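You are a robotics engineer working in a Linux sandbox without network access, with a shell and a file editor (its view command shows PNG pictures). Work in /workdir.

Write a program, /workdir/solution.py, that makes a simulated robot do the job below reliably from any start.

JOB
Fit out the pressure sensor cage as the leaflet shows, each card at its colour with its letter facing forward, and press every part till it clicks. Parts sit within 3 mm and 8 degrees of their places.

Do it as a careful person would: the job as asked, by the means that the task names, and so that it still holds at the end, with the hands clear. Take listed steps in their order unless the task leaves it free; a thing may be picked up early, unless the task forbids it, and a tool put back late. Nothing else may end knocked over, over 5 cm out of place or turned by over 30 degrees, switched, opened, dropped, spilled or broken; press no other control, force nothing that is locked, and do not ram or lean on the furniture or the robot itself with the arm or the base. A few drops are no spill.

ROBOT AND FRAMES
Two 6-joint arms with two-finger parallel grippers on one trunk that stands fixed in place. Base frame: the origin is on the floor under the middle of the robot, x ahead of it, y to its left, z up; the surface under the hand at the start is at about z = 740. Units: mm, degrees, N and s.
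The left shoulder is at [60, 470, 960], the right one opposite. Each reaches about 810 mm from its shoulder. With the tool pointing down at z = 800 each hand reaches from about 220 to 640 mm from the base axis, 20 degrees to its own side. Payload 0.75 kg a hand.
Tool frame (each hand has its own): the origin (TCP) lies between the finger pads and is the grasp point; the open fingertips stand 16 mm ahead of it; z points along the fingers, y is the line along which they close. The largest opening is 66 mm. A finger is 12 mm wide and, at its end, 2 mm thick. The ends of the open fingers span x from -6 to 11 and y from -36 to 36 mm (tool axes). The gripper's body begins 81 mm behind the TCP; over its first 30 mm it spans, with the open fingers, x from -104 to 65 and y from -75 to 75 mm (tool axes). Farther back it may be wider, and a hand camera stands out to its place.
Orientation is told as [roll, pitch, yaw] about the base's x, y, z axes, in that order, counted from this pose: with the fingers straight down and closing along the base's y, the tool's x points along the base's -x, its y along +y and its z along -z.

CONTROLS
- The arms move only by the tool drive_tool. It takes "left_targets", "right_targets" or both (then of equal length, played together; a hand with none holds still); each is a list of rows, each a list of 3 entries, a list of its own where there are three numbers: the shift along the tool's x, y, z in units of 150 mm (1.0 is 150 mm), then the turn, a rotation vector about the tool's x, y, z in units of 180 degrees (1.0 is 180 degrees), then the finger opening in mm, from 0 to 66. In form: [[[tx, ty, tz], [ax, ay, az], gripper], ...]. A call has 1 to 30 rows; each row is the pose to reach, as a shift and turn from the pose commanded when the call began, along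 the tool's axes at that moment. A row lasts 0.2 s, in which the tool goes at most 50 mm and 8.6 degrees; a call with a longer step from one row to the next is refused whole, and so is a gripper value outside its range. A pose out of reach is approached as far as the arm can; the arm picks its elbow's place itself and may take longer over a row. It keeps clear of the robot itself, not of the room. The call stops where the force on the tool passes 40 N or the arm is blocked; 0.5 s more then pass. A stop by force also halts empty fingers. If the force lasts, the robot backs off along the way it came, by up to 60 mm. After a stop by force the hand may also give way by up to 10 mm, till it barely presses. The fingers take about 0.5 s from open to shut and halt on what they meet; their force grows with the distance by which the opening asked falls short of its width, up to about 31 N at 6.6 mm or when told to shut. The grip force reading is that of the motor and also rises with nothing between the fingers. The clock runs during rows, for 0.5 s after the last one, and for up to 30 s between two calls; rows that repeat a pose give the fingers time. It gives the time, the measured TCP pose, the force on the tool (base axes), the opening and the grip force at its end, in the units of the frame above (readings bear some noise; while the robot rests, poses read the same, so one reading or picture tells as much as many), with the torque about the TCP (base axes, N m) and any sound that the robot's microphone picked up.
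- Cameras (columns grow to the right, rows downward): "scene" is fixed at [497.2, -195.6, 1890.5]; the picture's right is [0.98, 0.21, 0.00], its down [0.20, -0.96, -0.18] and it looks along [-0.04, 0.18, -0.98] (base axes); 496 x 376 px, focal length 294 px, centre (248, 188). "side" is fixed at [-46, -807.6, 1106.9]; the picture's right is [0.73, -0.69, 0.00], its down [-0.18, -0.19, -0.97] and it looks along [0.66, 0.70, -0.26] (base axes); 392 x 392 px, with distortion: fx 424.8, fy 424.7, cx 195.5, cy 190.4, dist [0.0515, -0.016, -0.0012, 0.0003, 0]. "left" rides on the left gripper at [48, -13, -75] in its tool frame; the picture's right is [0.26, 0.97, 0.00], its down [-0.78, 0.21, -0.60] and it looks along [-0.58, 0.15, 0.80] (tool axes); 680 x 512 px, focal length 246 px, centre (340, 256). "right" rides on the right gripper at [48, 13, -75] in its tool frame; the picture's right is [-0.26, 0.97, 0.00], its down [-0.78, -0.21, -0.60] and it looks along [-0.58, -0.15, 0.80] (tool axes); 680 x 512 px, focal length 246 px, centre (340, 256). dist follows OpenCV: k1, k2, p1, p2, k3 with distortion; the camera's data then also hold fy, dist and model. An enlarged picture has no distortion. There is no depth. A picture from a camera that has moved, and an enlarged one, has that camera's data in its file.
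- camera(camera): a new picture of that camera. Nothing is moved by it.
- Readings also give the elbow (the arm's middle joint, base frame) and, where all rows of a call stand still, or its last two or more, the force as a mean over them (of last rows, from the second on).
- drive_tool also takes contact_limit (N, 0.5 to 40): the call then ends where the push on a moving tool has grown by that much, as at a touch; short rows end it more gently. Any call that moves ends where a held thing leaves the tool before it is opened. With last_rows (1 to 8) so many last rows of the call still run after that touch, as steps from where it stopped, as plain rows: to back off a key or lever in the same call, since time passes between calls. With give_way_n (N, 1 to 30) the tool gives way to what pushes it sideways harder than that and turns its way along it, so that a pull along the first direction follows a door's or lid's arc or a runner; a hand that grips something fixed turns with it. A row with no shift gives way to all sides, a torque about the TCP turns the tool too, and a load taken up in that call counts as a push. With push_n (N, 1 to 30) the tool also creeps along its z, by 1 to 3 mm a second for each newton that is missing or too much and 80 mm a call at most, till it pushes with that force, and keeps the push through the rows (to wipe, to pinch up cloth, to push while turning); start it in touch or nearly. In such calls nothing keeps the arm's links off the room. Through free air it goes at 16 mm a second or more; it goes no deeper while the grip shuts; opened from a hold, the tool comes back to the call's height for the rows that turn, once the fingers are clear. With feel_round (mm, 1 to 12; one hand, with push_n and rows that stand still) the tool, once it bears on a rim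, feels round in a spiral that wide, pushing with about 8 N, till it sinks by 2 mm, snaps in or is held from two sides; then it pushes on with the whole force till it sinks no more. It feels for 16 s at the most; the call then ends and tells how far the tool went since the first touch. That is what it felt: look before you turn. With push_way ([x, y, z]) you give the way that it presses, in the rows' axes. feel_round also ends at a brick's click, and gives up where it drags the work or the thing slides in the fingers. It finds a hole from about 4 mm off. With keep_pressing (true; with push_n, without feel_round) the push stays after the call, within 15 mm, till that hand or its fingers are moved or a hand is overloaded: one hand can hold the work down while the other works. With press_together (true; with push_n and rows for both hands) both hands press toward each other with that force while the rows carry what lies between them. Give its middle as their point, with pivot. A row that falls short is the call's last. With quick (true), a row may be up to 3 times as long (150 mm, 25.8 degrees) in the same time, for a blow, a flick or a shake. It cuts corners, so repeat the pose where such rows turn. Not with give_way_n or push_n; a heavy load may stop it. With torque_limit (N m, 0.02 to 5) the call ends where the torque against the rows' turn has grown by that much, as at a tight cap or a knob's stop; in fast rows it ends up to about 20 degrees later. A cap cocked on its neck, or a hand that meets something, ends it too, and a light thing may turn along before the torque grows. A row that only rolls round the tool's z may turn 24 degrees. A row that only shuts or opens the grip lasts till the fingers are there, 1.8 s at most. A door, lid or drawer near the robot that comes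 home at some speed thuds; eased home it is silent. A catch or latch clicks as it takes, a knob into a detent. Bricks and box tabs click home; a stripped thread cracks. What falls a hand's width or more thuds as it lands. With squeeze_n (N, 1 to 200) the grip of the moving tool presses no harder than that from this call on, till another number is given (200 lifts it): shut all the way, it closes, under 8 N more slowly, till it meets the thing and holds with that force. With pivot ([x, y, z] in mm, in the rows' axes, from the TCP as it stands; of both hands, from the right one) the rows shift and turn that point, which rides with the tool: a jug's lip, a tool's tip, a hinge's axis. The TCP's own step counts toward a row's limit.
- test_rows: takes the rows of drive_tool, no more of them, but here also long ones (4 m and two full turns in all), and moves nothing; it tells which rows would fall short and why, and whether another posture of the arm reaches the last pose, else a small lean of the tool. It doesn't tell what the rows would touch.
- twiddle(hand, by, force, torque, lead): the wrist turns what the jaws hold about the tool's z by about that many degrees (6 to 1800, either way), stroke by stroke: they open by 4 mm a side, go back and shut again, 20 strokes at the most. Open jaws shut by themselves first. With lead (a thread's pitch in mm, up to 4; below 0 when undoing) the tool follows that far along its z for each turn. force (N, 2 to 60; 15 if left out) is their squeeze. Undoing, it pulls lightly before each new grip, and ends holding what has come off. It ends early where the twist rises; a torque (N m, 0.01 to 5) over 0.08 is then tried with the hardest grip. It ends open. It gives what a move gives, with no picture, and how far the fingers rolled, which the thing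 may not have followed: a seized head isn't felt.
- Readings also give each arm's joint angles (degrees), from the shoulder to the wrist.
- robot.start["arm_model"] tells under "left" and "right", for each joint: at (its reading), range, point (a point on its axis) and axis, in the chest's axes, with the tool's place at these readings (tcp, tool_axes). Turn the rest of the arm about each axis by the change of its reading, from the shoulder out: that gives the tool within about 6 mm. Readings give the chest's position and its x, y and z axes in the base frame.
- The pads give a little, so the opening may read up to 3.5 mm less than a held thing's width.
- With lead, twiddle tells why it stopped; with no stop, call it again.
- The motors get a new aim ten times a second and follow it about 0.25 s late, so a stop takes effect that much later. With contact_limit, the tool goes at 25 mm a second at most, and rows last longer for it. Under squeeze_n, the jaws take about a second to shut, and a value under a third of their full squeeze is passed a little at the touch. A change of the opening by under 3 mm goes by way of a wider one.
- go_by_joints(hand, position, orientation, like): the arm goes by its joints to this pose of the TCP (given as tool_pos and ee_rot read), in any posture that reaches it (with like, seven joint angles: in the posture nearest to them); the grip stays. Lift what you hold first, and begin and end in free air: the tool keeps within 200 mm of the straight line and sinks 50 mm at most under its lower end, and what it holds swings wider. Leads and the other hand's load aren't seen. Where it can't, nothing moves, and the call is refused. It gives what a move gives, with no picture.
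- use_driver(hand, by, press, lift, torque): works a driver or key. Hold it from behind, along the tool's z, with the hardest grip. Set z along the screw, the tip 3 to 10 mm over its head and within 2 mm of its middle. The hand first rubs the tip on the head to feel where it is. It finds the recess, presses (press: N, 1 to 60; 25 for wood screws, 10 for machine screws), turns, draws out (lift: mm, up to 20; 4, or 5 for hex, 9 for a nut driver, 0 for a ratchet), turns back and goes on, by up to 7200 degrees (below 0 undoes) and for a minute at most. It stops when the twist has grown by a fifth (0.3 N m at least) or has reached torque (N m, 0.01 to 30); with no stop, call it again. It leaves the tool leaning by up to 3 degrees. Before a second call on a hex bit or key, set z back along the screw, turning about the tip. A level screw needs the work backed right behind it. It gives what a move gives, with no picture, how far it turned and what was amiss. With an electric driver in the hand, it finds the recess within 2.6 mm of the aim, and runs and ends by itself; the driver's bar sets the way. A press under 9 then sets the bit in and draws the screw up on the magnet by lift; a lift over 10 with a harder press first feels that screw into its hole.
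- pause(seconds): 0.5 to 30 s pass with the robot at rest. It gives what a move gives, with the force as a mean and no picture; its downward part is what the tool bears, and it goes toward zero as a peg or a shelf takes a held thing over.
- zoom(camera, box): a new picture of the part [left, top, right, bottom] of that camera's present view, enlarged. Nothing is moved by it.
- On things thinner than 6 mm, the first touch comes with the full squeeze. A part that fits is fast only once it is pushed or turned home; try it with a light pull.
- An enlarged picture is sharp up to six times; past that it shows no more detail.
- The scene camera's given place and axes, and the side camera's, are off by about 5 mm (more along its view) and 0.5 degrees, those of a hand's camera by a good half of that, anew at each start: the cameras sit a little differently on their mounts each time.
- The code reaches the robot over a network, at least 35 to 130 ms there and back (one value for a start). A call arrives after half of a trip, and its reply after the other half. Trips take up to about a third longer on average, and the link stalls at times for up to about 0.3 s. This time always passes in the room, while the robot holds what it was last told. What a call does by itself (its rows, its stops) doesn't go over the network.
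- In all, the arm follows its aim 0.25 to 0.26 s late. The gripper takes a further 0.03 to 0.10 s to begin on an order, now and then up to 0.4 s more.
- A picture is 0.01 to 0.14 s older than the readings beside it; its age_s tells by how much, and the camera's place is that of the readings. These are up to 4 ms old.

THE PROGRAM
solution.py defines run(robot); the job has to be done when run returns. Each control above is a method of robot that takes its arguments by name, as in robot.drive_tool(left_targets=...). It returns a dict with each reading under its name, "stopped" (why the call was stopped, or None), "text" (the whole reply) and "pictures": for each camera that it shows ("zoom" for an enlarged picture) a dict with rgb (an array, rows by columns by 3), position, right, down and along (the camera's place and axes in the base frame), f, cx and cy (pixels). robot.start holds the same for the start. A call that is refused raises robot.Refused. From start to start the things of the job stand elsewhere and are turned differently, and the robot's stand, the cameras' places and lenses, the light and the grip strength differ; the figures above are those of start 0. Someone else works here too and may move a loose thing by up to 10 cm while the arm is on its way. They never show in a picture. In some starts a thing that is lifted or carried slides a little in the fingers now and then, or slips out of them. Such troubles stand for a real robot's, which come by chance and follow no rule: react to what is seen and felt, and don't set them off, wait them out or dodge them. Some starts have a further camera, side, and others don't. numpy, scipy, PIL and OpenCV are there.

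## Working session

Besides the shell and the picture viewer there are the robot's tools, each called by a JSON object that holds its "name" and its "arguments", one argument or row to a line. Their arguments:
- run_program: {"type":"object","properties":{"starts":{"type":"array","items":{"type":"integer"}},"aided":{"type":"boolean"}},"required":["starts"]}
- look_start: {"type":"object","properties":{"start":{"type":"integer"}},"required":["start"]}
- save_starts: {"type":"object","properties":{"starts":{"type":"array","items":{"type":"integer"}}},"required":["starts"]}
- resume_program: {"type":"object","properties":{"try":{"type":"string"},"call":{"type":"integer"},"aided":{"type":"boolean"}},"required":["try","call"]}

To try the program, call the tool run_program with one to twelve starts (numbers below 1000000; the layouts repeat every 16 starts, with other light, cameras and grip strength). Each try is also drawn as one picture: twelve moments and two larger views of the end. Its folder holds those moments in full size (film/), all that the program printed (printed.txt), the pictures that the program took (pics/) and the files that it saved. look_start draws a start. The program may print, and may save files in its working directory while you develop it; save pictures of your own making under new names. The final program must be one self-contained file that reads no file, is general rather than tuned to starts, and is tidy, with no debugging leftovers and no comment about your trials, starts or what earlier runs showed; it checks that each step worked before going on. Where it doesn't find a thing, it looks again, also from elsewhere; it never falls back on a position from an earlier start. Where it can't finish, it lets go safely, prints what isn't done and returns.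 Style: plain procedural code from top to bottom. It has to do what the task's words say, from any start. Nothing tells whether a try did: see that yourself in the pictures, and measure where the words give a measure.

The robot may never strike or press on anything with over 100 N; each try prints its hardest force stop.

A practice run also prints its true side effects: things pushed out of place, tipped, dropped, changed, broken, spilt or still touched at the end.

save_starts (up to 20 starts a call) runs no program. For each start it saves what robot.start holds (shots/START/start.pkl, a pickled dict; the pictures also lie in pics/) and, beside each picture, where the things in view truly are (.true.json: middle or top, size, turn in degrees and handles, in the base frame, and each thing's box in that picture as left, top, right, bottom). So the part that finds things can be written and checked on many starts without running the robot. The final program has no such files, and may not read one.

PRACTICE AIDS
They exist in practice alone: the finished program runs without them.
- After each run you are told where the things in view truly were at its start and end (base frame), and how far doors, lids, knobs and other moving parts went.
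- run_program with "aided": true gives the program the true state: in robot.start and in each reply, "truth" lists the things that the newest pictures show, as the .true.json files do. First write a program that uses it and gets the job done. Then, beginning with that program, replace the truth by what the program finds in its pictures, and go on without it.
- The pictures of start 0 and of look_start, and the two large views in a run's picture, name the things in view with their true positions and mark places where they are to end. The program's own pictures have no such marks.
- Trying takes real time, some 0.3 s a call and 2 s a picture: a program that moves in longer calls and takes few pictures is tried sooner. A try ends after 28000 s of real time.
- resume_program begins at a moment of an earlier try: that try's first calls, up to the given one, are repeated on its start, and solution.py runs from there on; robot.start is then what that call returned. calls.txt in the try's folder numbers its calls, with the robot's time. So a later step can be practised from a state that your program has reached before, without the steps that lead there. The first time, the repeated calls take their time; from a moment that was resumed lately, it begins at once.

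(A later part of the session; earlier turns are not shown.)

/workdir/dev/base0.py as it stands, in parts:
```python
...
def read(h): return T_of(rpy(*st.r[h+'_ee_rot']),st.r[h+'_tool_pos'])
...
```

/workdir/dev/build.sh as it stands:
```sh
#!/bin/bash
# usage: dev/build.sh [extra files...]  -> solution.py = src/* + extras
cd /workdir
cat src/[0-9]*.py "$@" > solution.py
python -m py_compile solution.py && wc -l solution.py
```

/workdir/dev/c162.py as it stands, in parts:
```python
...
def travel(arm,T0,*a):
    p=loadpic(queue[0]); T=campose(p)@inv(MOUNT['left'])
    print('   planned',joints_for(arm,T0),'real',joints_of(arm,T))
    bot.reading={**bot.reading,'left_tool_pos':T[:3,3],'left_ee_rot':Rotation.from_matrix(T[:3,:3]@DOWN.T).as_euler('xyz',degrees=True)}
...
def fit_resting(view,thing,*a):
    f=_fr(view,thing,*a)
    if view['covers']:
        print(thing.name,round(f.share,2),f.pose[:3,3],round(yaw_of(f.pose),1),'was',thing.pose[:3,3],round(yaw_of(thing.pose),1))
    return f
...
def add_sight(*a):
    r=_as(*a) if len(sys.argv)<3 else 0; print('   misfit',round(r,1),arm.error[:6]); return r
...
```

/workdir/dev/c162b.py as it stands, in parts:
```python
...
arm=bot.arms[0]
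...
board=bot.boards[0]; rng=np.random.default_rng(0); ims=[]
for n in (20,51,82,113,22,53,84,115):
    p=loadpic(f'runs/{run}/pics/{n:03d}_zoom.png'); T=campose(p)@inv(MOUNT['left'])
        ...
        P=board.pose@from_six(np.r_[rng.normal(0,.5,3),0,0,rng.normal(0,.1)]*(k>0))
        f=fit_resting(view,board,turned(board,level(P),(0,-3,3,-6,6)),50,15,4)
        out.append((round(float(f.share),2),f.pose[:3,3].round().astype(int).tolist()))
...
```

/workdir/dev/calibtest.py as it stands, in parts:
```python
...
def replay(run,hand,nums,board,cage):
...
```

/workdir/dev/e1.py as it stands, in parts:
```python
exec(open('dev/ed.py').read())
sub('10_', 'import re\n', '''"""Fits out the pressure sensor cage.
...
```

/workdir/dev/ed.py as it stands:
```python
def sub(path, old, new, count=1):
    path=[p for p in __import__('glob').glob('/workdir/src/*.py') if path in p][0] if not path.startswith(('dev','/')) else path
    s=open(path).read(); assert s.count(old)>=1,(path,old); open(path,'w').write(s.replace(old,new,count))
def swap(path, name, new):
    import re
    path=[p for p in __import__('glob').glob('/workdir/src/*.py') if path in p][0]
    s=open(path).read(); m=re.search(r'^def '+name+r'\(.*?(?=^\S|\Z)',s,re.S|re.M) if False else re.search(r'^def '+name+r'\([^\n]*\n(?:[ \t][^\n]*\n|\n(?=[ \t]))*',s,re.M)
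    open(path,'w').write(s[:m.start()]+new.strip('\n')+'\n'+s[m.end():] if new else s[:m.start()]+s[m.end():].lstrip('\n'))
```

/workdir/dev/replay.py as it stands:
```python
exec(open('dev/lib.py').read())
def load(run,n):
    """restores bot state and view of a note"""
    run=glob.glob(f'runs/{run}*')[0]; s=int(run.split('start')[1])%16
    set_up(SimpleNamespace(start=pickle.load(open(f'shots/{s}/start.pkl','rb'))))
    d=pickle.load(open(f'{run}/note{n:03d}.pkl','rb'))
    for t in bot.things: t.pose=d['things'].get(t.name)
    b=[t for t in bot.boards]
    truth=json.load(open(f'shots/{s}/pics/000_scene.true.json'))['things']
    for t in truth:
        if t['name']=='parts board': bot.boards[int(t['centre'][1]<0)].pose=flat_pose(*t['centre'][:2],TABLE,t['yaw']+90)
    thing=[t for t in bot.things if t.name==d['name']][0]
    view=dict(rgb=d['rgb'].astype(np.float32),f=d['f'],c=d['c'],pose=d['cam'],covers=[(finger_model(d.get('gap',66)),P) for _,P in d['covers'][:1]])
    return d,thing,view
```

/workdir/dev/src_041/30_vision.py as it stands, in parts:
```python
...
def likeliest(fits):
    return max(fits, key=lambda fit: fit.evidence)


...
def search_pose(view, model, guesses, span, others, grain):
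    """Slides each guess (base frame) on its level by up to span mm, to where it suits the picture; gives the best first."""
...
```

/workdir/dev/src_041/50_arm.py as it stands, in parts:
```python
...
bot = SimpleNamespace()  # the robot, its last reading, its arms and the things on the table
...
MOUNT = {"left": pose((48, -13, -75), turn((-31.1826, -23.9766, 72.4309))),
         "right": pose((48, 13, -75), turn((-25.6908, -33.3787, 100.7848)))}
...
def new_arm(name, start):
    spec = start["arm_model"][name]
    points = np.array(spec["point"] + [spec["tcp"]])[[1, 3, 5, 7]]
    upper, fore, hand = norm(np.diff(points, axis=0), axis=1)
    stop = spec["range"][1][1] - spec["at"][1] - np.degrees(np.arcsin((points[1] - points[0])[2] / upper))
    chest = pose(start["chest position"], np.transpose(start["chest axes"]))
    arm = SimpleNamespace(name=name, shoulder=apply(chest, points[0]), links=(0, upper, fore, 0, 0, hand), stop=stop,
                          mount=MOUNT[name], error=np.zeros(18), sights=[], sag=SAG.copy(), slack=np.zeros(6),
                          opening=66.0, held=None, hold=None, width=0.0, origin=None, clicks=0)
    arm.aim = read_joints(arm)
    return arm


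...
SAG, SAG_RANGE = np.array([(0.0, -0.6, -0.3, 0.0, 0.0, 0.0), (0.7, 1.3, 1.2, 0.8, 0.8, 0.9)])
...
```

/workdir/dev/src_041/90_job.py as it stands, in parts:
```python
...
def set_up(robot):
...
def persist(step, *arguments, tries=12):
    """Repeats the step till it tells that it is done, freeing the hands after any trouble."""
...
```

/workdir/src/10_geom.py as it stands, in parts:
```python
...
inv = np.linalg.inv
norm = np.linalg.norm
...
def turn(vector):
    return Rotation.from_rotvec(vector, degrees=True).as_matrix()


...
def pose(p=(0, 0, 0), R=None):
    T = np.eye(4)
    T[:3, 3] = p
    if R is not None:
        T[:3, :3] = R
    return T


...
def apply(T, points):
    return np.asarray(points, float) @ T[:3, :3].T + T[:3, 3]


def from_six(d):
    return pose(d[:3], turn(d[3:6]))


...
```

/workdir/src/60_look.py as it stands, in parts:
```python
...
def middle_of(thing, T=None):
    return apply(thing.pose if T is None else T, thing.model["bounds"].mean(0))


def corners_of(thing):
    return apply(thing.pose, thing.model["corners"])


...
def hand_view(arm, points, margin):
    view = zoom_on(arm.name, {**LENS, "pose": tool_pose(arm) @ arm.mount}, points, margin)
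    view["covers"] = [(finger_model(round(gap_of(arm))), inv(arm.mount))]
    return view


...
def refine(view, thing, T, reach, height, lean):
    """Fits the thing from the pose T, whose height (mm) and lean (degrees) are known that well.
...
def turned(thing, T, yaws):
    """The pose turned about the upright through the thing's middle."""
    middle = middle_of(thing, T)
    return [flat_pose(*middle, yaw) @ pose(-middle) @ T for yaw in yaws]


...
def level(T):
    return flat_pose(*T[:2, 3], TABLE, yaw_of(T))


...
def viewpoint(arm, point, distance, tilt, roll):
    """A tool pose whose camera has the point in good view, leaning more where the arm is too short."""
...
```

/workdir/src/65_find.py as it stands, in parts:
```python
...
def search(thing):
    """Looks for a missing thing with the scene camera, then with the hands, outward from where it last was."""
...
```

View /workdir/dev/m.png

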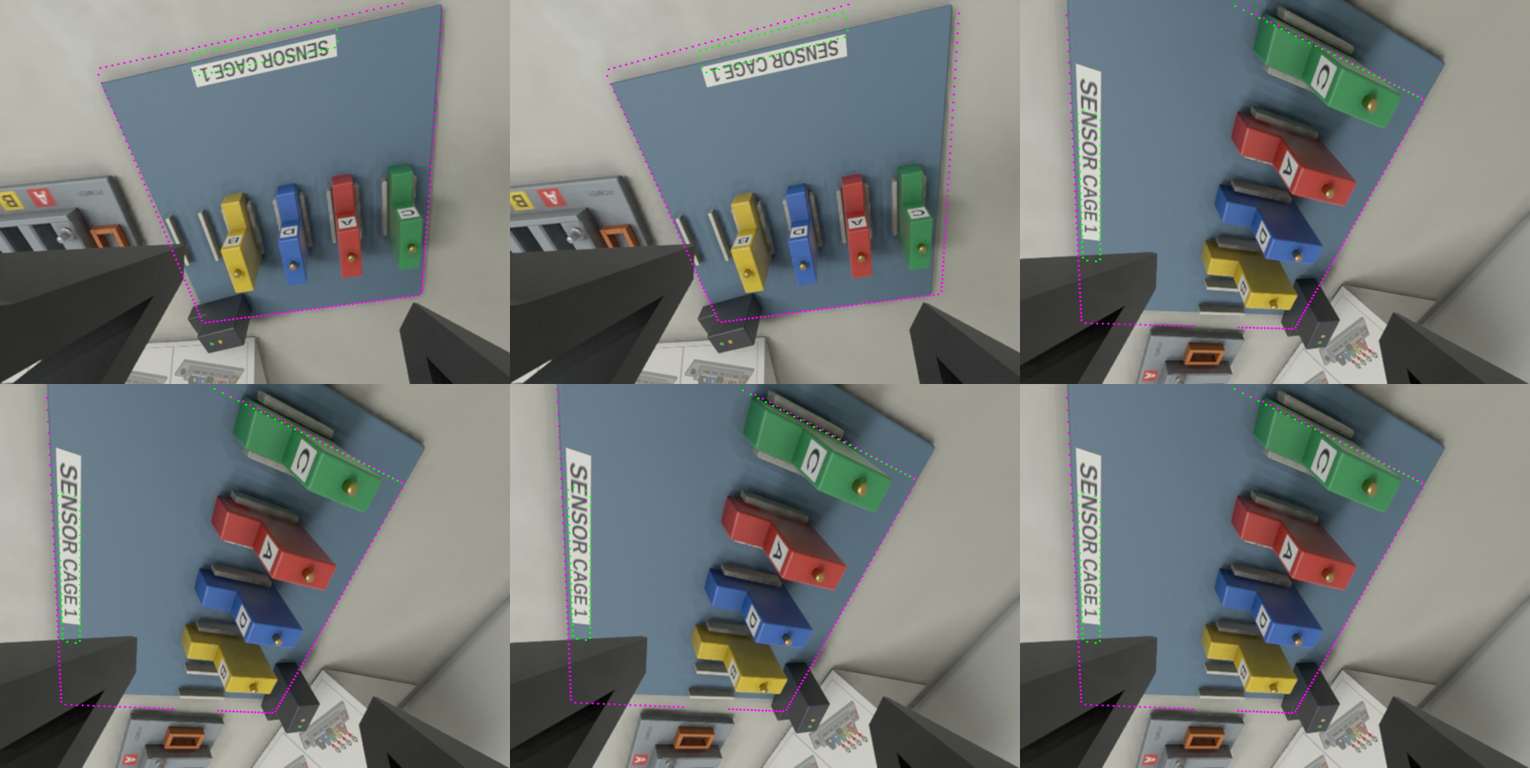

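```bash
cd /workdir; grep -h " sight .*share" runs/03[3-9]_*/log.txt runs/04*/log.txt | awk '{k=$4; s=($4=="cage")?$6:$7; print k, s}' | sort | uniq -c | awk '{printf "%s:%s×%s  ", $2,$3,$1}'; echo
cat > dev/sighttest.py <<'E'
exec(open('dev/replay.py').read())
import re as _re
cases=[]
for run in sorted(glob.glob('runs/039_*')+glob.glob('runs/040_*')+glob.glob('runs/042_*')):
    k=0
    for l in open(run+'/log.txt'):
        m=_re.search(r'#(\d+) sight (parts board|cage) share (\S+)',l)
        if m and float(l.split()[0])<100: cases.append((run[5:],int(m[1]),float(m[3])))
rng=np.random.default_rng(int(sys.argv[1])); rng.shuffle(cases)
def old(view,thing): return fit_resting(view,thing,turned(thing,level(thing.pose),(0,-3,3,-6,6)),50,15,4)
def v1(view,thing):
    f=old(view,thing); return likeliest([f,refine(view,thing,f.pose,16,15,4)])
def v2(view,thing):
    fits=[]
    for rise in (0,-15,15):
        f=fit_resting(view,thing,turned(thing,pose(rise*Z)@level(thing.pose),(0,-3,3,-6,6)),50,15,4)
        fits+=[f,refine(view,thing,f.pose,16,15,4)]
    return likeliest(fits)
def v3(view,thing):
    eye=view['pose'][:3,3]; m=middle_of(thing)
    guesses=[G for s in (0,-.05,.05) for a,b in ((0,0),(4,0),(-4,0),(0,4),(0,-4)) for G in turned(thing,pose(s*(eye-m))@pose(m,turn((a,b,0)))@pose(-m)@level(thing.pose),(0,-3,3,-6,6))]
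    found=search_pose(view,thing.model,guesses,50,view['covers'],2.0)
    return likeliest(refine(view,thing,T,r,15,4) for T in found[:5] for r in (6,14))
res={}
t0=time.time()
for run,n,sh in cases:
    if time.time()-t0>480: break
    d,thing,view=load(run,n)
    if thing.name!='cage': thing=bot.boards[int(d['T'][1,3]<0)]
    rel=inv(view['pose'])@d['T']; thing.pose=level(d['T'])
    true_cam=thing.pose@inv(rel)
    view['pose']=true_cam@from_six(np.r_[rng.normal(0,6,3),rng.normal(0,2.5,3)])
    for fn in (old,v1,v2,v3):
        t=time.time(); f=fn(view,thing); e=norm(apply(inv(view['pose'])@f.pose,thing.model['corners'])-apply(rel,thing.model['corners']),axis=1).max()
        res.setdefault((thing.name,fn.__name__),[]).append((f.share,e,time.time()-t))
for k,v in sorted(res.items()):
    v=np.array(v); ok=v[:,1]<5
    print(k,len(v),'ok',ok.sum(),'min share ok',np.sort(v[ok,0])[:4],'wrong shares',np.sort(v[~ok,0])[::-1][:6],'err',v[~ok,1][np.argsort(-v[~ok,0])][:6].round(),'t',v[:,2].mean().round(2))
E
export OMP_NUM_THREADS=1; python dev/sighttest.py 1 > /tmp/s1 & python dev/sighttest.py 2 > /tmp/s2; wait; cat /tmp/s1; echo; cat /tmp/s2
```

```text
cage:0.84×1  cage:0.85×5  cage:0.86×7  cage:0.87×17  cage:0.88×26  cage:0.89×34  cage:0.90×30  cage:0.91×51  cage:0.92×51  cage:0.93×43  cage:0.94×38  cage:0.95×13  cage:0.96×2  parts:0.88×1  parts:0.92×3  parts:0.93×5  parts:0.94×6  parts:0.95×11  parts:0.96×28  parts:0.97×47  parts:0.98×59  parts:0.99×74  parts:1.00×80  
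('cage', 'old') 123 ok 82 min share ok [0.71 0.71 0.76 0.78] wrong shares [0.73 0.72 0.68 0.68 0.66 0.64] err [ 8.  9. 19. 17.  6.  7.] t 0.19
('cage', 'v1') 123 ok 103 min share ok [0.83 0.85 0.86 0.86] wrong shares [0.57 0.55 0.54 0.49 0.48 0.46] err [12. 10. 15. 29. 15. 31.] t 0.28
('cage', 'v2') 123 ok 119 min share ok [0.85 0.86 0.86 0.86] wrong shares [0.44 0.43 0.42 0.37] err [34. 28. 31. 34.] t 0.85
('cage', 'v3') 123 ok 100 min share ok [0.71 0.86 0.86 0.86] wrong shares [0.72 0.65 0.59 0.59 0.57 0.55] err [ 6.  8. 12. 22. 18. 15.] t 1.65
('parts board', 'old') 121 ok 94 min share ok [0.79 0.84 0.85 0.85] wrong shares [1.   0.99 0.97 0.85 0.84 0.73] err [ 7.  5.  8. 19. 12. 21.] t 0.06
('parts board', 'v1') 121 ok 111 min share ok [0.8  0.85 0.85 0.87] wrong shares [1.   0.99 0.99 0.97 0.96 0.96] err [7. 5. 9. 8. 8. 8.] t 0.09
('parts board', 'v2') 121 ok 111 min share ok [0.8  0.83 0.85 0.85] wrong shares [1.   0.99 0.99 0.98 0.97 0.97] err [ 7.  5.  9. 14.  8.  8.] t 0.26
('parts board', 'v3') 121 ok 109 min share ok [0.84 0.84 0.85 0.87] wrong shares [1.   1.   0.98 0.97 0.95 0.94] err [ 6.  5. 16. 13.  6. 11.] t 0.46

('cage', 'old') 121 ok 81 min share ok [0.67 0.71 0.72 0.74] wrong shares [0.74 0.72 0.67 0.66 0.62 0.61] err [ 9. 10. 19. 19.  8. 18.] t 0.19
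('cage', 'v1') 121 ok 107 min share ok [0.85 0.86 0.86 0.86] wrong shares [0.64 0.64 0.59 0.48 0.48 0.42] err [17.  7. 10. 10. 41. 19.] t 0.28
('cage', 'v2') 121 ok 118 min share ok [0.84 0.85 0.86 0.86] wrong shares [0.72 0.51 0.36] err [33. 17. 28.] t 0.85
('cage', 'v3') 121 ok 105 min share ok [0.73 0.76 0.8  0.86] wrong shares [0.67 0.63 0.61 0.6  0.47 0.44] err [ 6. 15. 19.  8. 30. 42.] t 1.63
('parts board', 'old') 127 ok 83 min share ok [0.83 0.83 0.84 0.85] wrong shares [1.   1.   1.   0.99 0.99 0.99] err [ 6.  6. 10.  5. 11. 14.] t 0.06
('parts board', 'v1') 127 ok 103 min share ok [0.85 0.86 0.86 0.86] wrong shares [1.   1.   0.99 0.99 0.99 0.97] err [10. 13. 14.  5. 13.  8.] t 0.09
('parts board', 'v2') 127 ok 111 min share ok [0.85 0.85 0.85 0.86] wrong shares [1.   1.   0.99 0.99 0.97 0.96] err [11. 10. 14. 10.  8. 19.] t 0.26
('parts board', 'v3') 127 ok 108 min share ok [0.82 0.82 0.84 0.85] wrong shares [1.   0.99 0.99 0.98 0.97 0.97] err [22.  7.  7. 12.  5. 23.] t 0.47
```

```bash
cd /workdir; python - <<'E'
exec(open('dev/ed.py').read())
swap('60_','calibrate','''def fit_roughly_placed(view, thing, span, height, lean):
    """Fits a big flat thing where the camera's own place is in doubt, starting from several heights."""
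    fits = [fit_resting(view, thing, turned(thing, pose(rise * Z) @ level(thing.pose), (0, -3, 3, -6, 6)), span, height, lean)
            for rise in (0, -height, height)]
    return likeliest(fits + [refine(view, thing, fit.pose, 16, height, lean) for fit in fits])


def calibrate(arm, board):
    """Learns the arm's error by looking at its board and at the cage in several postures; tells whether the looks agree.

    Each further attempt looks from other sides.
    """
    arm.sights, arm.error, misfit = [], np.zeros(18), np.inf
    attempt, board = next(arm.calibrations), bot.cage if board.pose is None else board
    for thing, distance, tilt, roll in ((board, 370, 5, 0), (board, 330, 25, -60), (board, 330, 15, 75),
                                        (bot.cage, 300, 15, 110), (bot.cage, 270, 10, 45), (bot.cage, 300, 35, -20)):
        travel(arm, viewpoint(arm, thing.pose[:3, 3], distance, tilt, roll - 12 * attempt))
        margin, *doubts = (20, 25, 5, 1.5) if len(arm.sights) > 2 else (45, 50, 15, 4)
        fit = fit_roughly_placed(hand_view(arm, corners_of(thing), margin), thing, *doubts)
        if fit.share > 0.78 - 0.05 * attempt:
            misfit = add_sight(arm, thing, fit.pose, fit.information)
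    return len(arm.sights) > 4 and misfit < 5
''')
E
head -30 src/10_*.py; grep -n "count\b" src/*.py | head -30; grep -n "calibrate(" src/*.py; awk 'length>125' src/*.py
```

```text
"""Fits out the pressure sensor cage.

The program finds the things by fitting shape models to the pictures and learns each arm's error from its own camera.
It draws the cage near, fits the cards, the lock bar, the filters, the terminal block and the fuse carrier in the
leaflet's order, presses each till it clicks, and pushes the cage back to where it stood.
"""

import re
from functools import lru_cache
from itertools import groupby, product
from types import SimpleNamespace

import cv2
import numpy as np
from scipy.optimize import least_squares
from scipy.spatial import ConvexHull
from scipy.spatial.transform import Rotation

# ---------------------------------------------------------------- poses
# A pose is a 4 x 4 matrix; lengths are in mm and angles in degrees.

X, Y, Z = np.eye(3)
DOWN = np.diag([-1.0, 1.0, -1.0])  # tool axes with the fingers straight down
inv = np.linalg.inv
norm = np.linalg.norm


def unit(v):
    v = np.asarray(v, float)
    return v / np.maximum(norm(v, axis=-1, keepdims=True), 1e-9)
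src/20_model.py:15:    count = len(points)
src/20_model.py:17:    return np.hstack([np.broadcast_to(np.asarray(a, float), (count, np.shape(a)[-1])) for a in parts])
src/20_model.py:22:    count = max(2, int(round(norm(b - a) / spacing)))
src/20_model.py:23:    t = (np.arange(count)[:, None] + 0.5) / count
src/50_arm.py:25:    bot.pops += heard.count("pop")
src/50_arm.py:146:        count = int(np.sum(np.cumprod(norm(steps[:, 3:], axis=1) < 160)))
src/50_arm.py:147:        rows = [[list(d[:3] / 150), list(d[3:] / 180), float(arm.opening)] for d in steps[:count]]
src/50_arm.py:149:        for change in np.diff(path[:count + 1], axis=0):
src/50_arm.py:151:        path = path[count:]
src/50_arm.py:183:        count = int(max(length / (0.2 * speed), np.abs(goal - q).max() / 6.5)) + 1
src/50_arm.py:184:        way = [q] + [between(arm, q, goal, k / count) for k in range(1, count)] + [goal]
src/55_room.py:96:        count = 2 + int(norm(ends[0][:3, 3] - ends[1][:3, 3]) / 18 + np.abs(goal - q).max() / 8)
src/55_room.py:97:        way = (true_tool(arm, between(arm, q, goal, part)) for part in np.linspace(0, 1, count))
src/70_plan.py:69:    count, openings = len(holds[0]), np.tile(holds[1], len(turns)) + spare
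src/70_plan.py:74:    costs, best = np.full(count, np.inf), np.zeros((count, 4, 4))
src/70_plan.py:76:        if least[k] < costs[k % count]:
src/70_plan.py:78:            if cost < costs[k % count]:
src/70_plan.py:79:                costs[k % count], best[k % count] = cost, tools[k]
src/85_fit.py:186:    for count in range(1, 5):
src/85_fit.py:187:        place = pose(count * stroke) @ part.pose
src/85_fit.py:190:        costs.append(min(taking_costs(part, part.holds, place).min(), 150) + 20 * jam + 12 * count)
src/85_fit.py:199:        cost = prospect(part, stroke) + 50 * part.vain_drags.count(heading)
src/60_look.py:166:def calibrate(arm, board):
src/90_job.py:26:    if calibrate(arm, board):
    fits = [fit_resting(view, thing, turned(thing, pose(rise * Z) @ level(thing.pose), (0, -3, 3, -6, 6)), span, height, lean)
    patches = [(colour, -44, y) for colour, y in SLOT_Y.items()] + [("orange", SLOT_X, SOCKET_Y), ("black", SLOT_X, -SOCKET_Y)]
        fit = likeliest([fit] + [refine(view, thing, T, 7, *((2, 1.5) if thing.big else (4, 4))) for T in (thing.pose, fit.pose)])
            costs = holds[2] + sum(options_at(arm, holds, pose(shift) @ part.pose, [0], 0, [part])[0] for shift in (0 * X, stroke))
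    cage.holds = cage.holds or holds_on(cage.model, [((x, y, z), Y, 13.5, 0.3 * abs(y) + 3 * (z - 28)) for x, y, z in points])
```

```bash
cd /workdir; python - <<'E'
exec(open('dev/ed.py').read())
sub('60_','''    fits = [fit_resting(view, thing, turned(thing, pose(rise * Z) @ level(thing.pose), (0, -3, 3, -6, 6)), span, height, lean)
            for rise in (0, -height, height)]
''','''    guesses = np.array(turned(thing, level(thing.pose), (0, -3, 3, -6, 6)))
    fits = [fit_resting(view, thing, list(pose(rise * Z) @ guesses), span, height, lean) for rise in (0, -height, height)]
''')
sub('60_','''    attempt, board = next(arm.calibrations), bot.cage if board.pose is None else board
''','''    attempt, arm.calibrations = arm.calibrations, arm.calibrations + 1
    board = bot.cage if board.pose is None else board
''')
sub('50_','''mount=MOUNT[name], error=np.zeros(18), sights=[], sag=SAG.copy(), slack=np.zeros(6),
                          opening=66.0,''','''mount=MOUNT[name], error=np.zeros(18), sights=[], calibrations=0, sag=SAG.copy(),
                          slack=np.zeros(6), opening=66.0,''')
E
sed -i "s/f=fit_resting(view,board,turned(board,level(P),(0,-3,3,-6,6)),50,15,4)/keep=board.pose; board.pose=P; f=fit_roughly_placed(view,board,50,15,4); board.pose=keep/; s/^sheet(.*//; s/for n in (20,51,82,113,22,53,84,115)/for n in (20,51,82,113,22,53,84,115,25,56,87,118)/" dev/c162b.py; OMP_NUM_THREADS=1 python dev/c162b.py; sed -n '/^def new_arm/,/return arm/p' src/50_*.py; cat dev/logs.py | grep -n "_add_sight=" -A4
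```

```text
[('cage', array([589., -52., 766.])), ('parts ', array([587., 251., 750.])), ('parts ', array([ 582., -362.,  753.])), ('red ca', array([593., 300., 784.])), ('yellow', array([597., 201., 784.])), ('green ', array([591., 350., 784.])), ('blue c', array([595., 250., 784.])), ('black ', array([690., 151., 780.])), ('lock b', array([ 752., -376.,  756.])), ('filter', array([ 358., -254.,  757.])), ('filter', array([ 471., -335.,  765.])), ('filter', array([ 671., -529.,  750.])), ('filter', array([405., -85., 757.])), ('termin', array([402., -11., 758.])), ('fuse c', array([ 394., -257.,  749.]))]
20 [(0.97, [570, 267, 737]), (0.97, [570, 267, 737]), (0.97, [570, 267, 737]), (0.97, [570, 267, 737]), (0.97, [570, 267, 737]), (0.97, [570, 267, 737]), (0.97, [570, 267, 737]), (0.97, [570, 267, 737])]
51 [(0.97, [570, 267, 736]), (0.97, [570, 267, 736]), (0.97, [570, 267, 736]), (0.97, [570, 267, 736]), (0.97, [570, 267, 736]), (0.97, [570, 267, 736]), (0.97, [570, 267, 736]), (0.96, [570, 267, 736])]
82 [(0.98, [570, 267, 736]), (0.98, [570, 267, 736]), (0.98, [570, 267, 736]), (0.98, [570, 267, 736]), (0.98, [570, 267, 736]), (0.98, [570, 267, 736]), (0.98, [570, 267, 736]), (0.98, [570, 267, 736])]
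113 [(0.97, [570, 267, 736]), (0.97, [570, 267, 736]), (0.97, [570, 267, 737]), (0.97, [570, 267, 737]), (0.97, [570, 267, 736]), (0.97, [570, 267, 737]), (0.97, [570, 267, 736]), (0.97, [570, 267, 737])]
22 [(0.97, [574, 266, 732]), (0.97, [574, 266, 732]), (0.97, [574, 266, 732]), (0.97, [574, 266, 732]), (0.97, [574, 266, 732]), (0.97, [574, 266, 732]), (0.97, [574, 266, 732]), (0.72, [575, 266, 732])]
53 [(0.97, [574, 266, 733]), (0.97, [574, 266, 733]), (0.97, [574, 266, 732]), (0.97, [574, 266, 732]), (0.97, [574, 266, 733]), (0.97, [574, 266, 733]), (0.97, [574, 266, 733]), (0.97, [574, 266, 733])]
84 [(0.97, [574, 266, 732]), (0.97, [574, 266, 732]), (0.97, [574, 266, 732]), (0.97, [574, 266, 732]), (0.97, [574, 266, 732]), (0.97, [574, 266, 732]), (0.97, [574, 266, 732]), (0.97, [574, 266, 732])]
115 [(0.97, [574, 266, 732]), (0.97, [574, 266, 732]), (0.97, [574, 266, 732]), (0.96, [574, 266, 732]), (0.97, [574, 266, 732]), (0.97, [574, 266, 732]), (0.97, [574, 266, 732]), (0.97, [574, 266, 732])]
25 [(0.92, [573, 270, 734]), (0.92, [573, 270, 734]), (0.92, [573, 270, 734]), (0.92, [573, 270, 734]), (0.92, [573, 270, 734]), (0.92, [573, 270, 734]), (0.92, [573, 270, 734]), (0.92, [573, 270, 734])]
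56 [(0.92, [572, 270, 734]), (0.92, [572, 270, 734]), (0.92, [572, 270, 734]), (0.92, [572, 270, 734]), (0.92, [572, 270, 734]), (0.92, [572, 270, 734]), (0.92, [572, 270, 734]), (0.92, [572, 270, 734])]
87 [(0.93, [573, 270, 734]), (0.93, [573, 270, 734]), (0.93, [573, 270, 734]), (0.93, [573, 270, 734]), (0.93, [573, 270, 734]), (0.93, [573, 270, 734]), (0.93, [573, 270, 734]), (0.93, [573, 270, 734])]
118 [(0.93, [573, 270, 734]), (0.93, [573, 270, 734]), (0.93, [573, 270, 734]), (0.93, [573, 270, 734]), (0.93, [573, 270, 734]), (0.93, [573, 270, 734]), (0.93, [573, 270, 734]), (0.93, [573, 270, 733])]
def new_arm(name, start):
    spec = start["arm_model"][name]
    points = np.array(spec["point"] + [spec["tcp"]])[[1, 3, 5, 7]]
    upper, fore, hand = norm(np.diff(points, axis=0), axis=1)
    stop = spec["range"][1][1] - spec["at"][1] - np.degrees(np.arcsin((points[1] - points[0])[2] / upper))
    chest = pose(start["chest position"], np.transpose(start["chest axes"]))
    arm = SimpleNamespace(name=name, shoulder=apply(chest, points[0]), links=(0, upper, fore, 0, 0, hand), stop=stop,
                          mount=MOUNT[name], error=np.zeros(18), sights=[], calibrations=0, sag=SAG.copy(),
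                          slack=np.zeros(6), opening=66.0, held=None, hold=None, width=0.0, origin=None, clicks=0)
    arm.aim = read_joints(arm)
    return arm
67:_add_sight=add_sight
68-def add_sight(arm,thing,T,information):
69-    note('sight',thing,T,DEV.fits[-1].share,thing.pose)
70-    r=_add_sight(arm,thing,T,information); plog('    . sight',arm.name,thing.name,np.round(r,1)); DEV.misfit=r
71-    pickle.dump(dict(sights=arm.sights,shoulder=arm.shoulder,links=arm.links,mount=arm.mount,error=arm.error),open(f'sights_{arm.name}.pkl','wb')); return r
```

```bash
cd /workdir; sed -i "s/note('sight',thing,T,DEV.fits\[-1\].share,thing.pose)/note('sight',thing,T,[f for f in DEV.fits if f.pose is T][0].share,thing.pose)/" dev/logs.py; cat > dev/exp_cal.py <<'E'

def run(robot):
    set_up(robot)
    for arm,board in zip(bot.arms,bot.boards):
        for k in range(4): persist(learn_arm,arm,board,tries=1)
    persist(free_hands,tries=3)
E
dev/build.sh dev/logs.py dev/exp_cal.py
```

```text
2240 solution.py
```

{"name": "run_program", "arguments": {
  "starts": [162,130,41,155]
}}

```text
start 162: the program ran to its end; ended at 246 s after 114 calls; force stops 0; side effects: none; picture: runs/043_start162/film.png
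truly, at the start (base frame, mm): sensor cage middle [583.0, -39.0, 766.0], turned -91.0 degrees; red sensor card middle [587.0, 314.0, 785.0], turned -87.0 degrees; yellow sensor card middle [592.0, 214.0, 785.0], turned -87.0 degrees; green sensor card middle [584.0, 364.0, 785.0], turned -87.0 degrees; blue sensor card middle [589.0, 264.0, 785.0], turned -87.0 degrees; black controller card middle [685.0, 164.0, 781.0], turned 11.0 degrees; lock bar middle [747.0, -362.0, 762.0], turned -52.0 degrees; line filter middle [400.0, -74.0, 757.0], turned -91.0 degrees; line filter middle [468.0, -326.0, 765.0], turned -89.0 degrees; line filter middle [354.0, -245.0, 757.0], turned 1.0 degrees; line filter middle [669.0, -518.0, 750.0], turned 1.0 degrees; terminal block middle [396.0, -1.0, 758.0], turned -77.0 degrees; fuse carrier middle [390.0, -248.0, 749.0], turned -91.0 degrees; parts board middle [578.0, -350.0, 753.0], turned -90.0 degrees
truly, at the end (base frame, mm): sensor cage middle [583.0, -39.0, 766.0], turned -91.0 degrees; red sensor card middle [587.0, 314.0, 785.0], turned -87.0 degrees; yellow sensor card middle [592.0, 214.0, 785.0], turned -87.0 degrees; green sensor card middle [584.0, 364.0, 785.0], turned -87.0 degrees; blue sensor card middle [589.0, 264.0, 785.0], turned -87.0 degrees; black controller card middle [685.0, 164.0, 781.0], turned 11.0 degrees; lock bar middle [747.0, -362.0, 762.0], turned -52.0 degrees; line filter middle [400.0, -74.0, 757.0], turned -91.0 degrees; line filter middle [468.0, -326.0, 765.0], turned -89.0 degrees; line filter middle [354.0, -245.0, 757.0], turned 1.0 degrees; line filter middle [669.0, -518.0, 750.0], turned 1.0 degrees; terminal block middle [396.0, -1.0, 758.0], turned -77.0 degrees; fuse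 carrier middle [390.0, -248.0, 749.0], turned -91.0 degrees

start 130: the program ran to its end; ended at 240 s after 115 calls; force stops 0; side effects: none; picture: runs/043_start130/film.png
truly, at the start (base frame, mm): sensor cage middle [583.0, -40.0, 766.0], turned -91.0 degrees; red sensor card middle [587.0, 314.0, 785.0], turned -87.0 degrees; yellow sensor card middle [592.0, 214.0, 785.0], turned -87.0 degrees; green sensor card middle [585.0, 364.0, 785.0], turned -87.0 degrees; blue sensor card middle [589.0, 264.0, 785.0], turned -87.0 degrees; black controller card middle [685.0, 164.0, 781.0], turned 11.0 degrees; lock bar middle [747.0, -362.0, 762.0], turned -52.0 degrees; line filter middle [400.0, -75.0, 757.0], turned -91.0 degrees; line filter middle [468.0, -326.0, 765.0], turned -89.0 degrees; line filter middle [354.0, -246.0, 757.0], turned 1.0 degrees; line filter middle [669.0, -519.0, 750.0], turned 1.0 degrees; terminal block middle [396.0, -1.0, 758.0], turned -77.0 degrees; fuse carrier middle [390.0, -248.0, 749.0], turned -91.0 degrees; parts board middle [579.0, 263.0, 750.0], turned -87.0 degrees; parts board middle [578.0, -350.0, 753.0], turned -90.0 degrees
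truly, at the end (base frame, mm): sensor cage middle [583.0, -40.0, 766.0], turned -91.0 degrees; red sensor card middle [587.0, 314.0, 785.0], turned -87.0 degrees; yellow sensor card middle [592.0, 214.0, 785.0], turned -87.0 degrees; green sensor card middle [585.0, 364.0, 785.0], turned -87.0 degrees; blue sensor card middle [589.0, 264.0, 785.0], turned -87.0 degrees; black controller card middle [685.0, 164.0, 781.0], turned 11.0 degrees; lock bar middle [747.0, -362.0, 762.0], turned -52.0 degrees; line filter middle [400.0, -75.0, 757.0], turned -91.0 degrees; line filter middle [468.0, -326.0, 765.0], turned -89.0 degrees; line filter middle [354.0, -246.0, 757.0], turned 1.0 degrees; line filter middle [669.0, -519.0, 750.0], turned 1.0 degrees; terminal block middle [396.0, -1.0, 758.0], turned -77.0 degrees; fuse carrier middle [390.0, -248.0, 749.0], turned -91.0 degrees

start 41: the program ran to its end; ended at 248 s after 114 calls; force stops 0; side effects: none; picture: runs/043_start41/film.png
truly, at the start (base frame, mm): sensor cage middle [578.0, 10.0, 766.0], turned -90.0 degrees; red sensor card middle [575.0, 373.0, 785.0], turned -92.0 degrees; yellow sensor card middle [572.0, 273.0, 785.0], turned -92.0 degrees; green sensor card middle [576.0, 423.0, 785.0], turned -92.0 degrees; blue sensor card middle [574.0, 323.0, 785.0], turned -92.0 degrees; black controller card middle [628.0, 206.0, 781.0], turned 152.0 degrees; lock bar middle [412.0, -435.0, 757.0], turned -18.0 degrees; line filter middle [516.0, -185.0, 765.0], turned 50.0 degrees; line filter middle [397.0, -196.0, 757.0], turned -122.0 degrees; line filter middle [541.0, -295.0, 765.0], turned 173.0 degrees; line filter middle [690.0, -292.0, 765.0], turned -177.0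 degrees; terminal block middle [726.0, -398.0, 756.0], turned -109.0 degrees; fuse carrier middle [489.0, -141.0, 757.0], turned 20.0 degrees; parts board middle [578.0, -300.0, 753.0], turned -90.0 degrees
truly, at the end (base frame, mm): sensor cage middle [578.0, 10.0, 766.0], turned -90.0 degrees; red sensor card middle [575.0, 373.0, 785.0], turned -92.0 degrees; yellow sensor card middle [572.0, 273.0, 785.0], turned -92.0 degrees; green sensor card middle [576.0, 423.0, 785.0], turned -92.0 degrees; blue sensor card middle [574.0, 323.0, 785.0], turned -92.0 degrees; black controller card middle [628.0, 206.0, 781.0], turned 152.0 degrees; lock bar middle [412.0, -435.0, 757.0], turned -18.0 degrees; line filter middle [516.0, -185.0, 765.0], turned 50.0 degrees; line filter middle [397.0, -196.0, 757.0], turned -122.0 degrees; line filter middle [541.0, -295.0, 765.0], turned 173.0 degrees; line filter middle [690.0, -292.0, 765.0], turned -177.0 degrees; terminal block middle [726.0, -398.0, 756.0], turned -109.0 degrees; fuse carrier middle [489.0, -141.0, 757.0], turned 20.0 degrees

start 155: the program ran to its end; ended at 238 s after 115 calls; force stops 0; side effects: none; picture: runs/043_start155/film.png
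truly, at the start (base frame, mm): sensor cage middle [584.0, 18.0, 766.0], turned -88.0 degrees; red sensor card middle [587.0, 364.0, 785.0], turned -89.0 degrees; yellow sensor card middle [589.0, 264.0, 785.0], turned -89.0 degrees; green sensor card middle [586.0, 414.0, 785.0], turned -89.0 degrees; blue sensor card middle [588.0, 314.0, 785.0], turned -89.0 degrees; black controller card middle [590.0, 212.0, 781.0], turned -89.0 degrees; lock bar middle [709.0, -242.0, 764.0], turned 180.0 degrees; line filter middle [469.0, -381.0, 765.0], turned -174.0 degrees; line filter middle [370.0, -139.0, 757.0], turned 178.0 degrees; line filter middle [576.0, -282.0, 765.0], turned 25.0 degrees; line filter middle [515.0, -491.0, 757.0], turned -60.0 degrees; terminal block middle [433.0, -111.0, 758.0], turned -133.0 degrees; fuse carrier middle [509.0, -305.0, 765.0], turned -27.0 degrees; parts board middle [578.0, -300.0, 753.0], turned -90.0 degrees
truly, at the end (base frame, mm): sensor cage middle [584.0, 18.0, 766.0], turned -88.0 degrees; red sensor card middle [587.0, 364.0, 785.0], turned -89.0 degrees; yellow sensor card middle [589.0, 264.0, 785.0], turned -89.0 degrees; green sensor card middle [586.0, 414.0, 785.0], turned -89.0 degrees; blue sensor card middle [588.0, 314.0, 785.0], turned -89.0 degrees; black controller card middle [590.0, 212.0, 781.0], turned -89.0 degrees; lock bar middle [709.0, -242.0, 764.0], turned 180.0 degrees; line filter middle [469.0, -381.0, 765.0], turned -174.0 degrees; line filter middle [370.0, -139.0, 757.0], turned 178.0 degrees; line filter middle [576.0, -282.0, 765.0], turned 25.0 degrees; line filter middle [515.0, -491.0, 757.0], turned -60.0 degrees; terminal block middle [433.0, -111.0, 758.0], turned -133.0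 degrees; fuse carrier middle [509.0, -305.0, 765.0], turned -27.0 degrees
```

```bash
cd /workdir; grep -h "calib\|TROUBLE\|LOGERR" runs/043_*/log.txt; grep -h " sight .*share" runs/043*/log.txt | awk '{k=$4; s=($4=="cage")?$6:$7; print k, s}' | sort | uniq -c | awk '{printf "%s:%s×%s  ", $2,$3,$1}'; dev/build.sh; cp solution.py dev/solution_044.py; rm -rf dev/src_044; cp -r src dev/src_044
```

```text
  44.5 calib left True 6 1.2 [-0.08  0.46 -0.19  0.92 -2.16 -0.66]
  69.7 calib left True 6 0.9 [-0.11  0.53  0.15  0.97 -2.48 -0.71]
  95.0 calib left True 6 1.1 [-0.08  0.63  0.03  0.94 -2.32 -0.69]
 120.6 calib left True 6 1.1 [-0.02  0.87 -0.05  0.96 -2.37 -0.61]
 153.7 calib right True 6 0.5 [ 0.27  0.94 -0.56 -1.45  2.15  1.52]
 180.4 calib right True 6 0.8 [ 0.18  0.81 -0.28 -1.37  2.11  1.4 ]
 206.7 calib right True 6 0.8 [ 0.25  0.9  -0.39 -1.44  2.1   1.48]
 233.1 calib right True 6 0.8 [ 0.14  0.86 -0.12 -1.36  1.91  1.32]
  44.9 calib left True 6 1.5 [-0.4   0.39  0.17  0.89  0.18  1.1 ]
  70.7 calib left True 6 1.3 [-0.23  0.6   0.27  0.78  0.11  1.31]
  96.2 calib left True 6 1.4 [-0.34  0.53  0.32  0.87  0.08  1.15]
 122.0 calib left True 6 1.1 [-0.3   0.63  0.27  0.88  0.14  1.21]
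 154.1 calib right True 6 0.7 [ 0.49  0.71 -0.35 -3.7   2.33  0.45]
 180.6 calib right True 6 0.7 [ 0.45  0.74 -0.4  -3.66  2.35  0.42]
 207.0 calib right True 6 0.7 [ 0.47  0.66 -0.25 -3.64  2.25  0.42]
 233.2 calib right True 6 0.9 [ 0.41  0.66  0.02 -3.66  2.14  0.33]
  47.2 calib left True 6 1.3 [-0.5   0.65 -0.22  0.93 -2.41 -0.51]
  73.7 calib left True 6 1.0 [-0.53  0.76 -0.11  0.9  -2.46 -0.56]
  99.7 calib left True 6 1.4 [-0.48  0.72 -0.25  0.91 -2.29 -0.55]
 125.7 calib left True 6 1.2 [-0.6   0.86 -0.2   0.99 -2.29 -0.68]
 158.6 calib right True 6 0.7 [-0.51  0.75 -0.55 -1.43  2.26  1.32]
 185.8 calib right True 6 0.9 [-0.62  0.79 -0.57 -1.38  2.27  1.2 ]
 212.9 calib right True 6 0.9 [-0.59  0.67 -0.13 -1.32  2.03  1.23]
 239.7 calib right True 6 0.9 [-0.62  0.78 -0.2  -1.45  2.    1.24]
  46.0 calib left True 6 1.6 [ 0.09  0.55  0.18  0.28 -2.38  3.24]
  72.6 calib left True 6 1.4 [ 0.04  0.52  0.44  0.2  -2.44  3.2 ]
  98.7 calib left True 6 1.2 [ 0.04  0.33  0.55  0.3  -2.45  3.15]
 125.2 calib left True 6 0.9 [ 0.11  0.54  0.54  0.26 -2.54  3.28]
 160.6 calib right True 6 0.8 [-0.43  0.24 -0.02  1.3   0.55 -2.28]
 188.0 calib right True 6 0.6 [-0.3   0.44 -0.11  1.16  0.46 -2.05]
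 215.1 calib right True 6 0.6 [-0.35  0.27  0.19  1.2   0.36 -2.19]
 241.7 calib right True 6 0.8 [-0.42  0.33  0.12  1.25  0.41 -2.28]
cage:0.86×2  cage:0.87×6  cage:0.88×3  cage:0.89×11  cage:0.90×8  cage:0.91×18  cage:0.92×20  cage:0.93×14  cage:0.94×12  cage:0.95×2  parts:0.92×5  parts:0.93×1  parts:0.94×2  parts:0.95×5  parts:0.96×10  parts:0.97×13  parts:0.98×19  parts:0.99×26  parts:1.00×15  2130 solution.py
```

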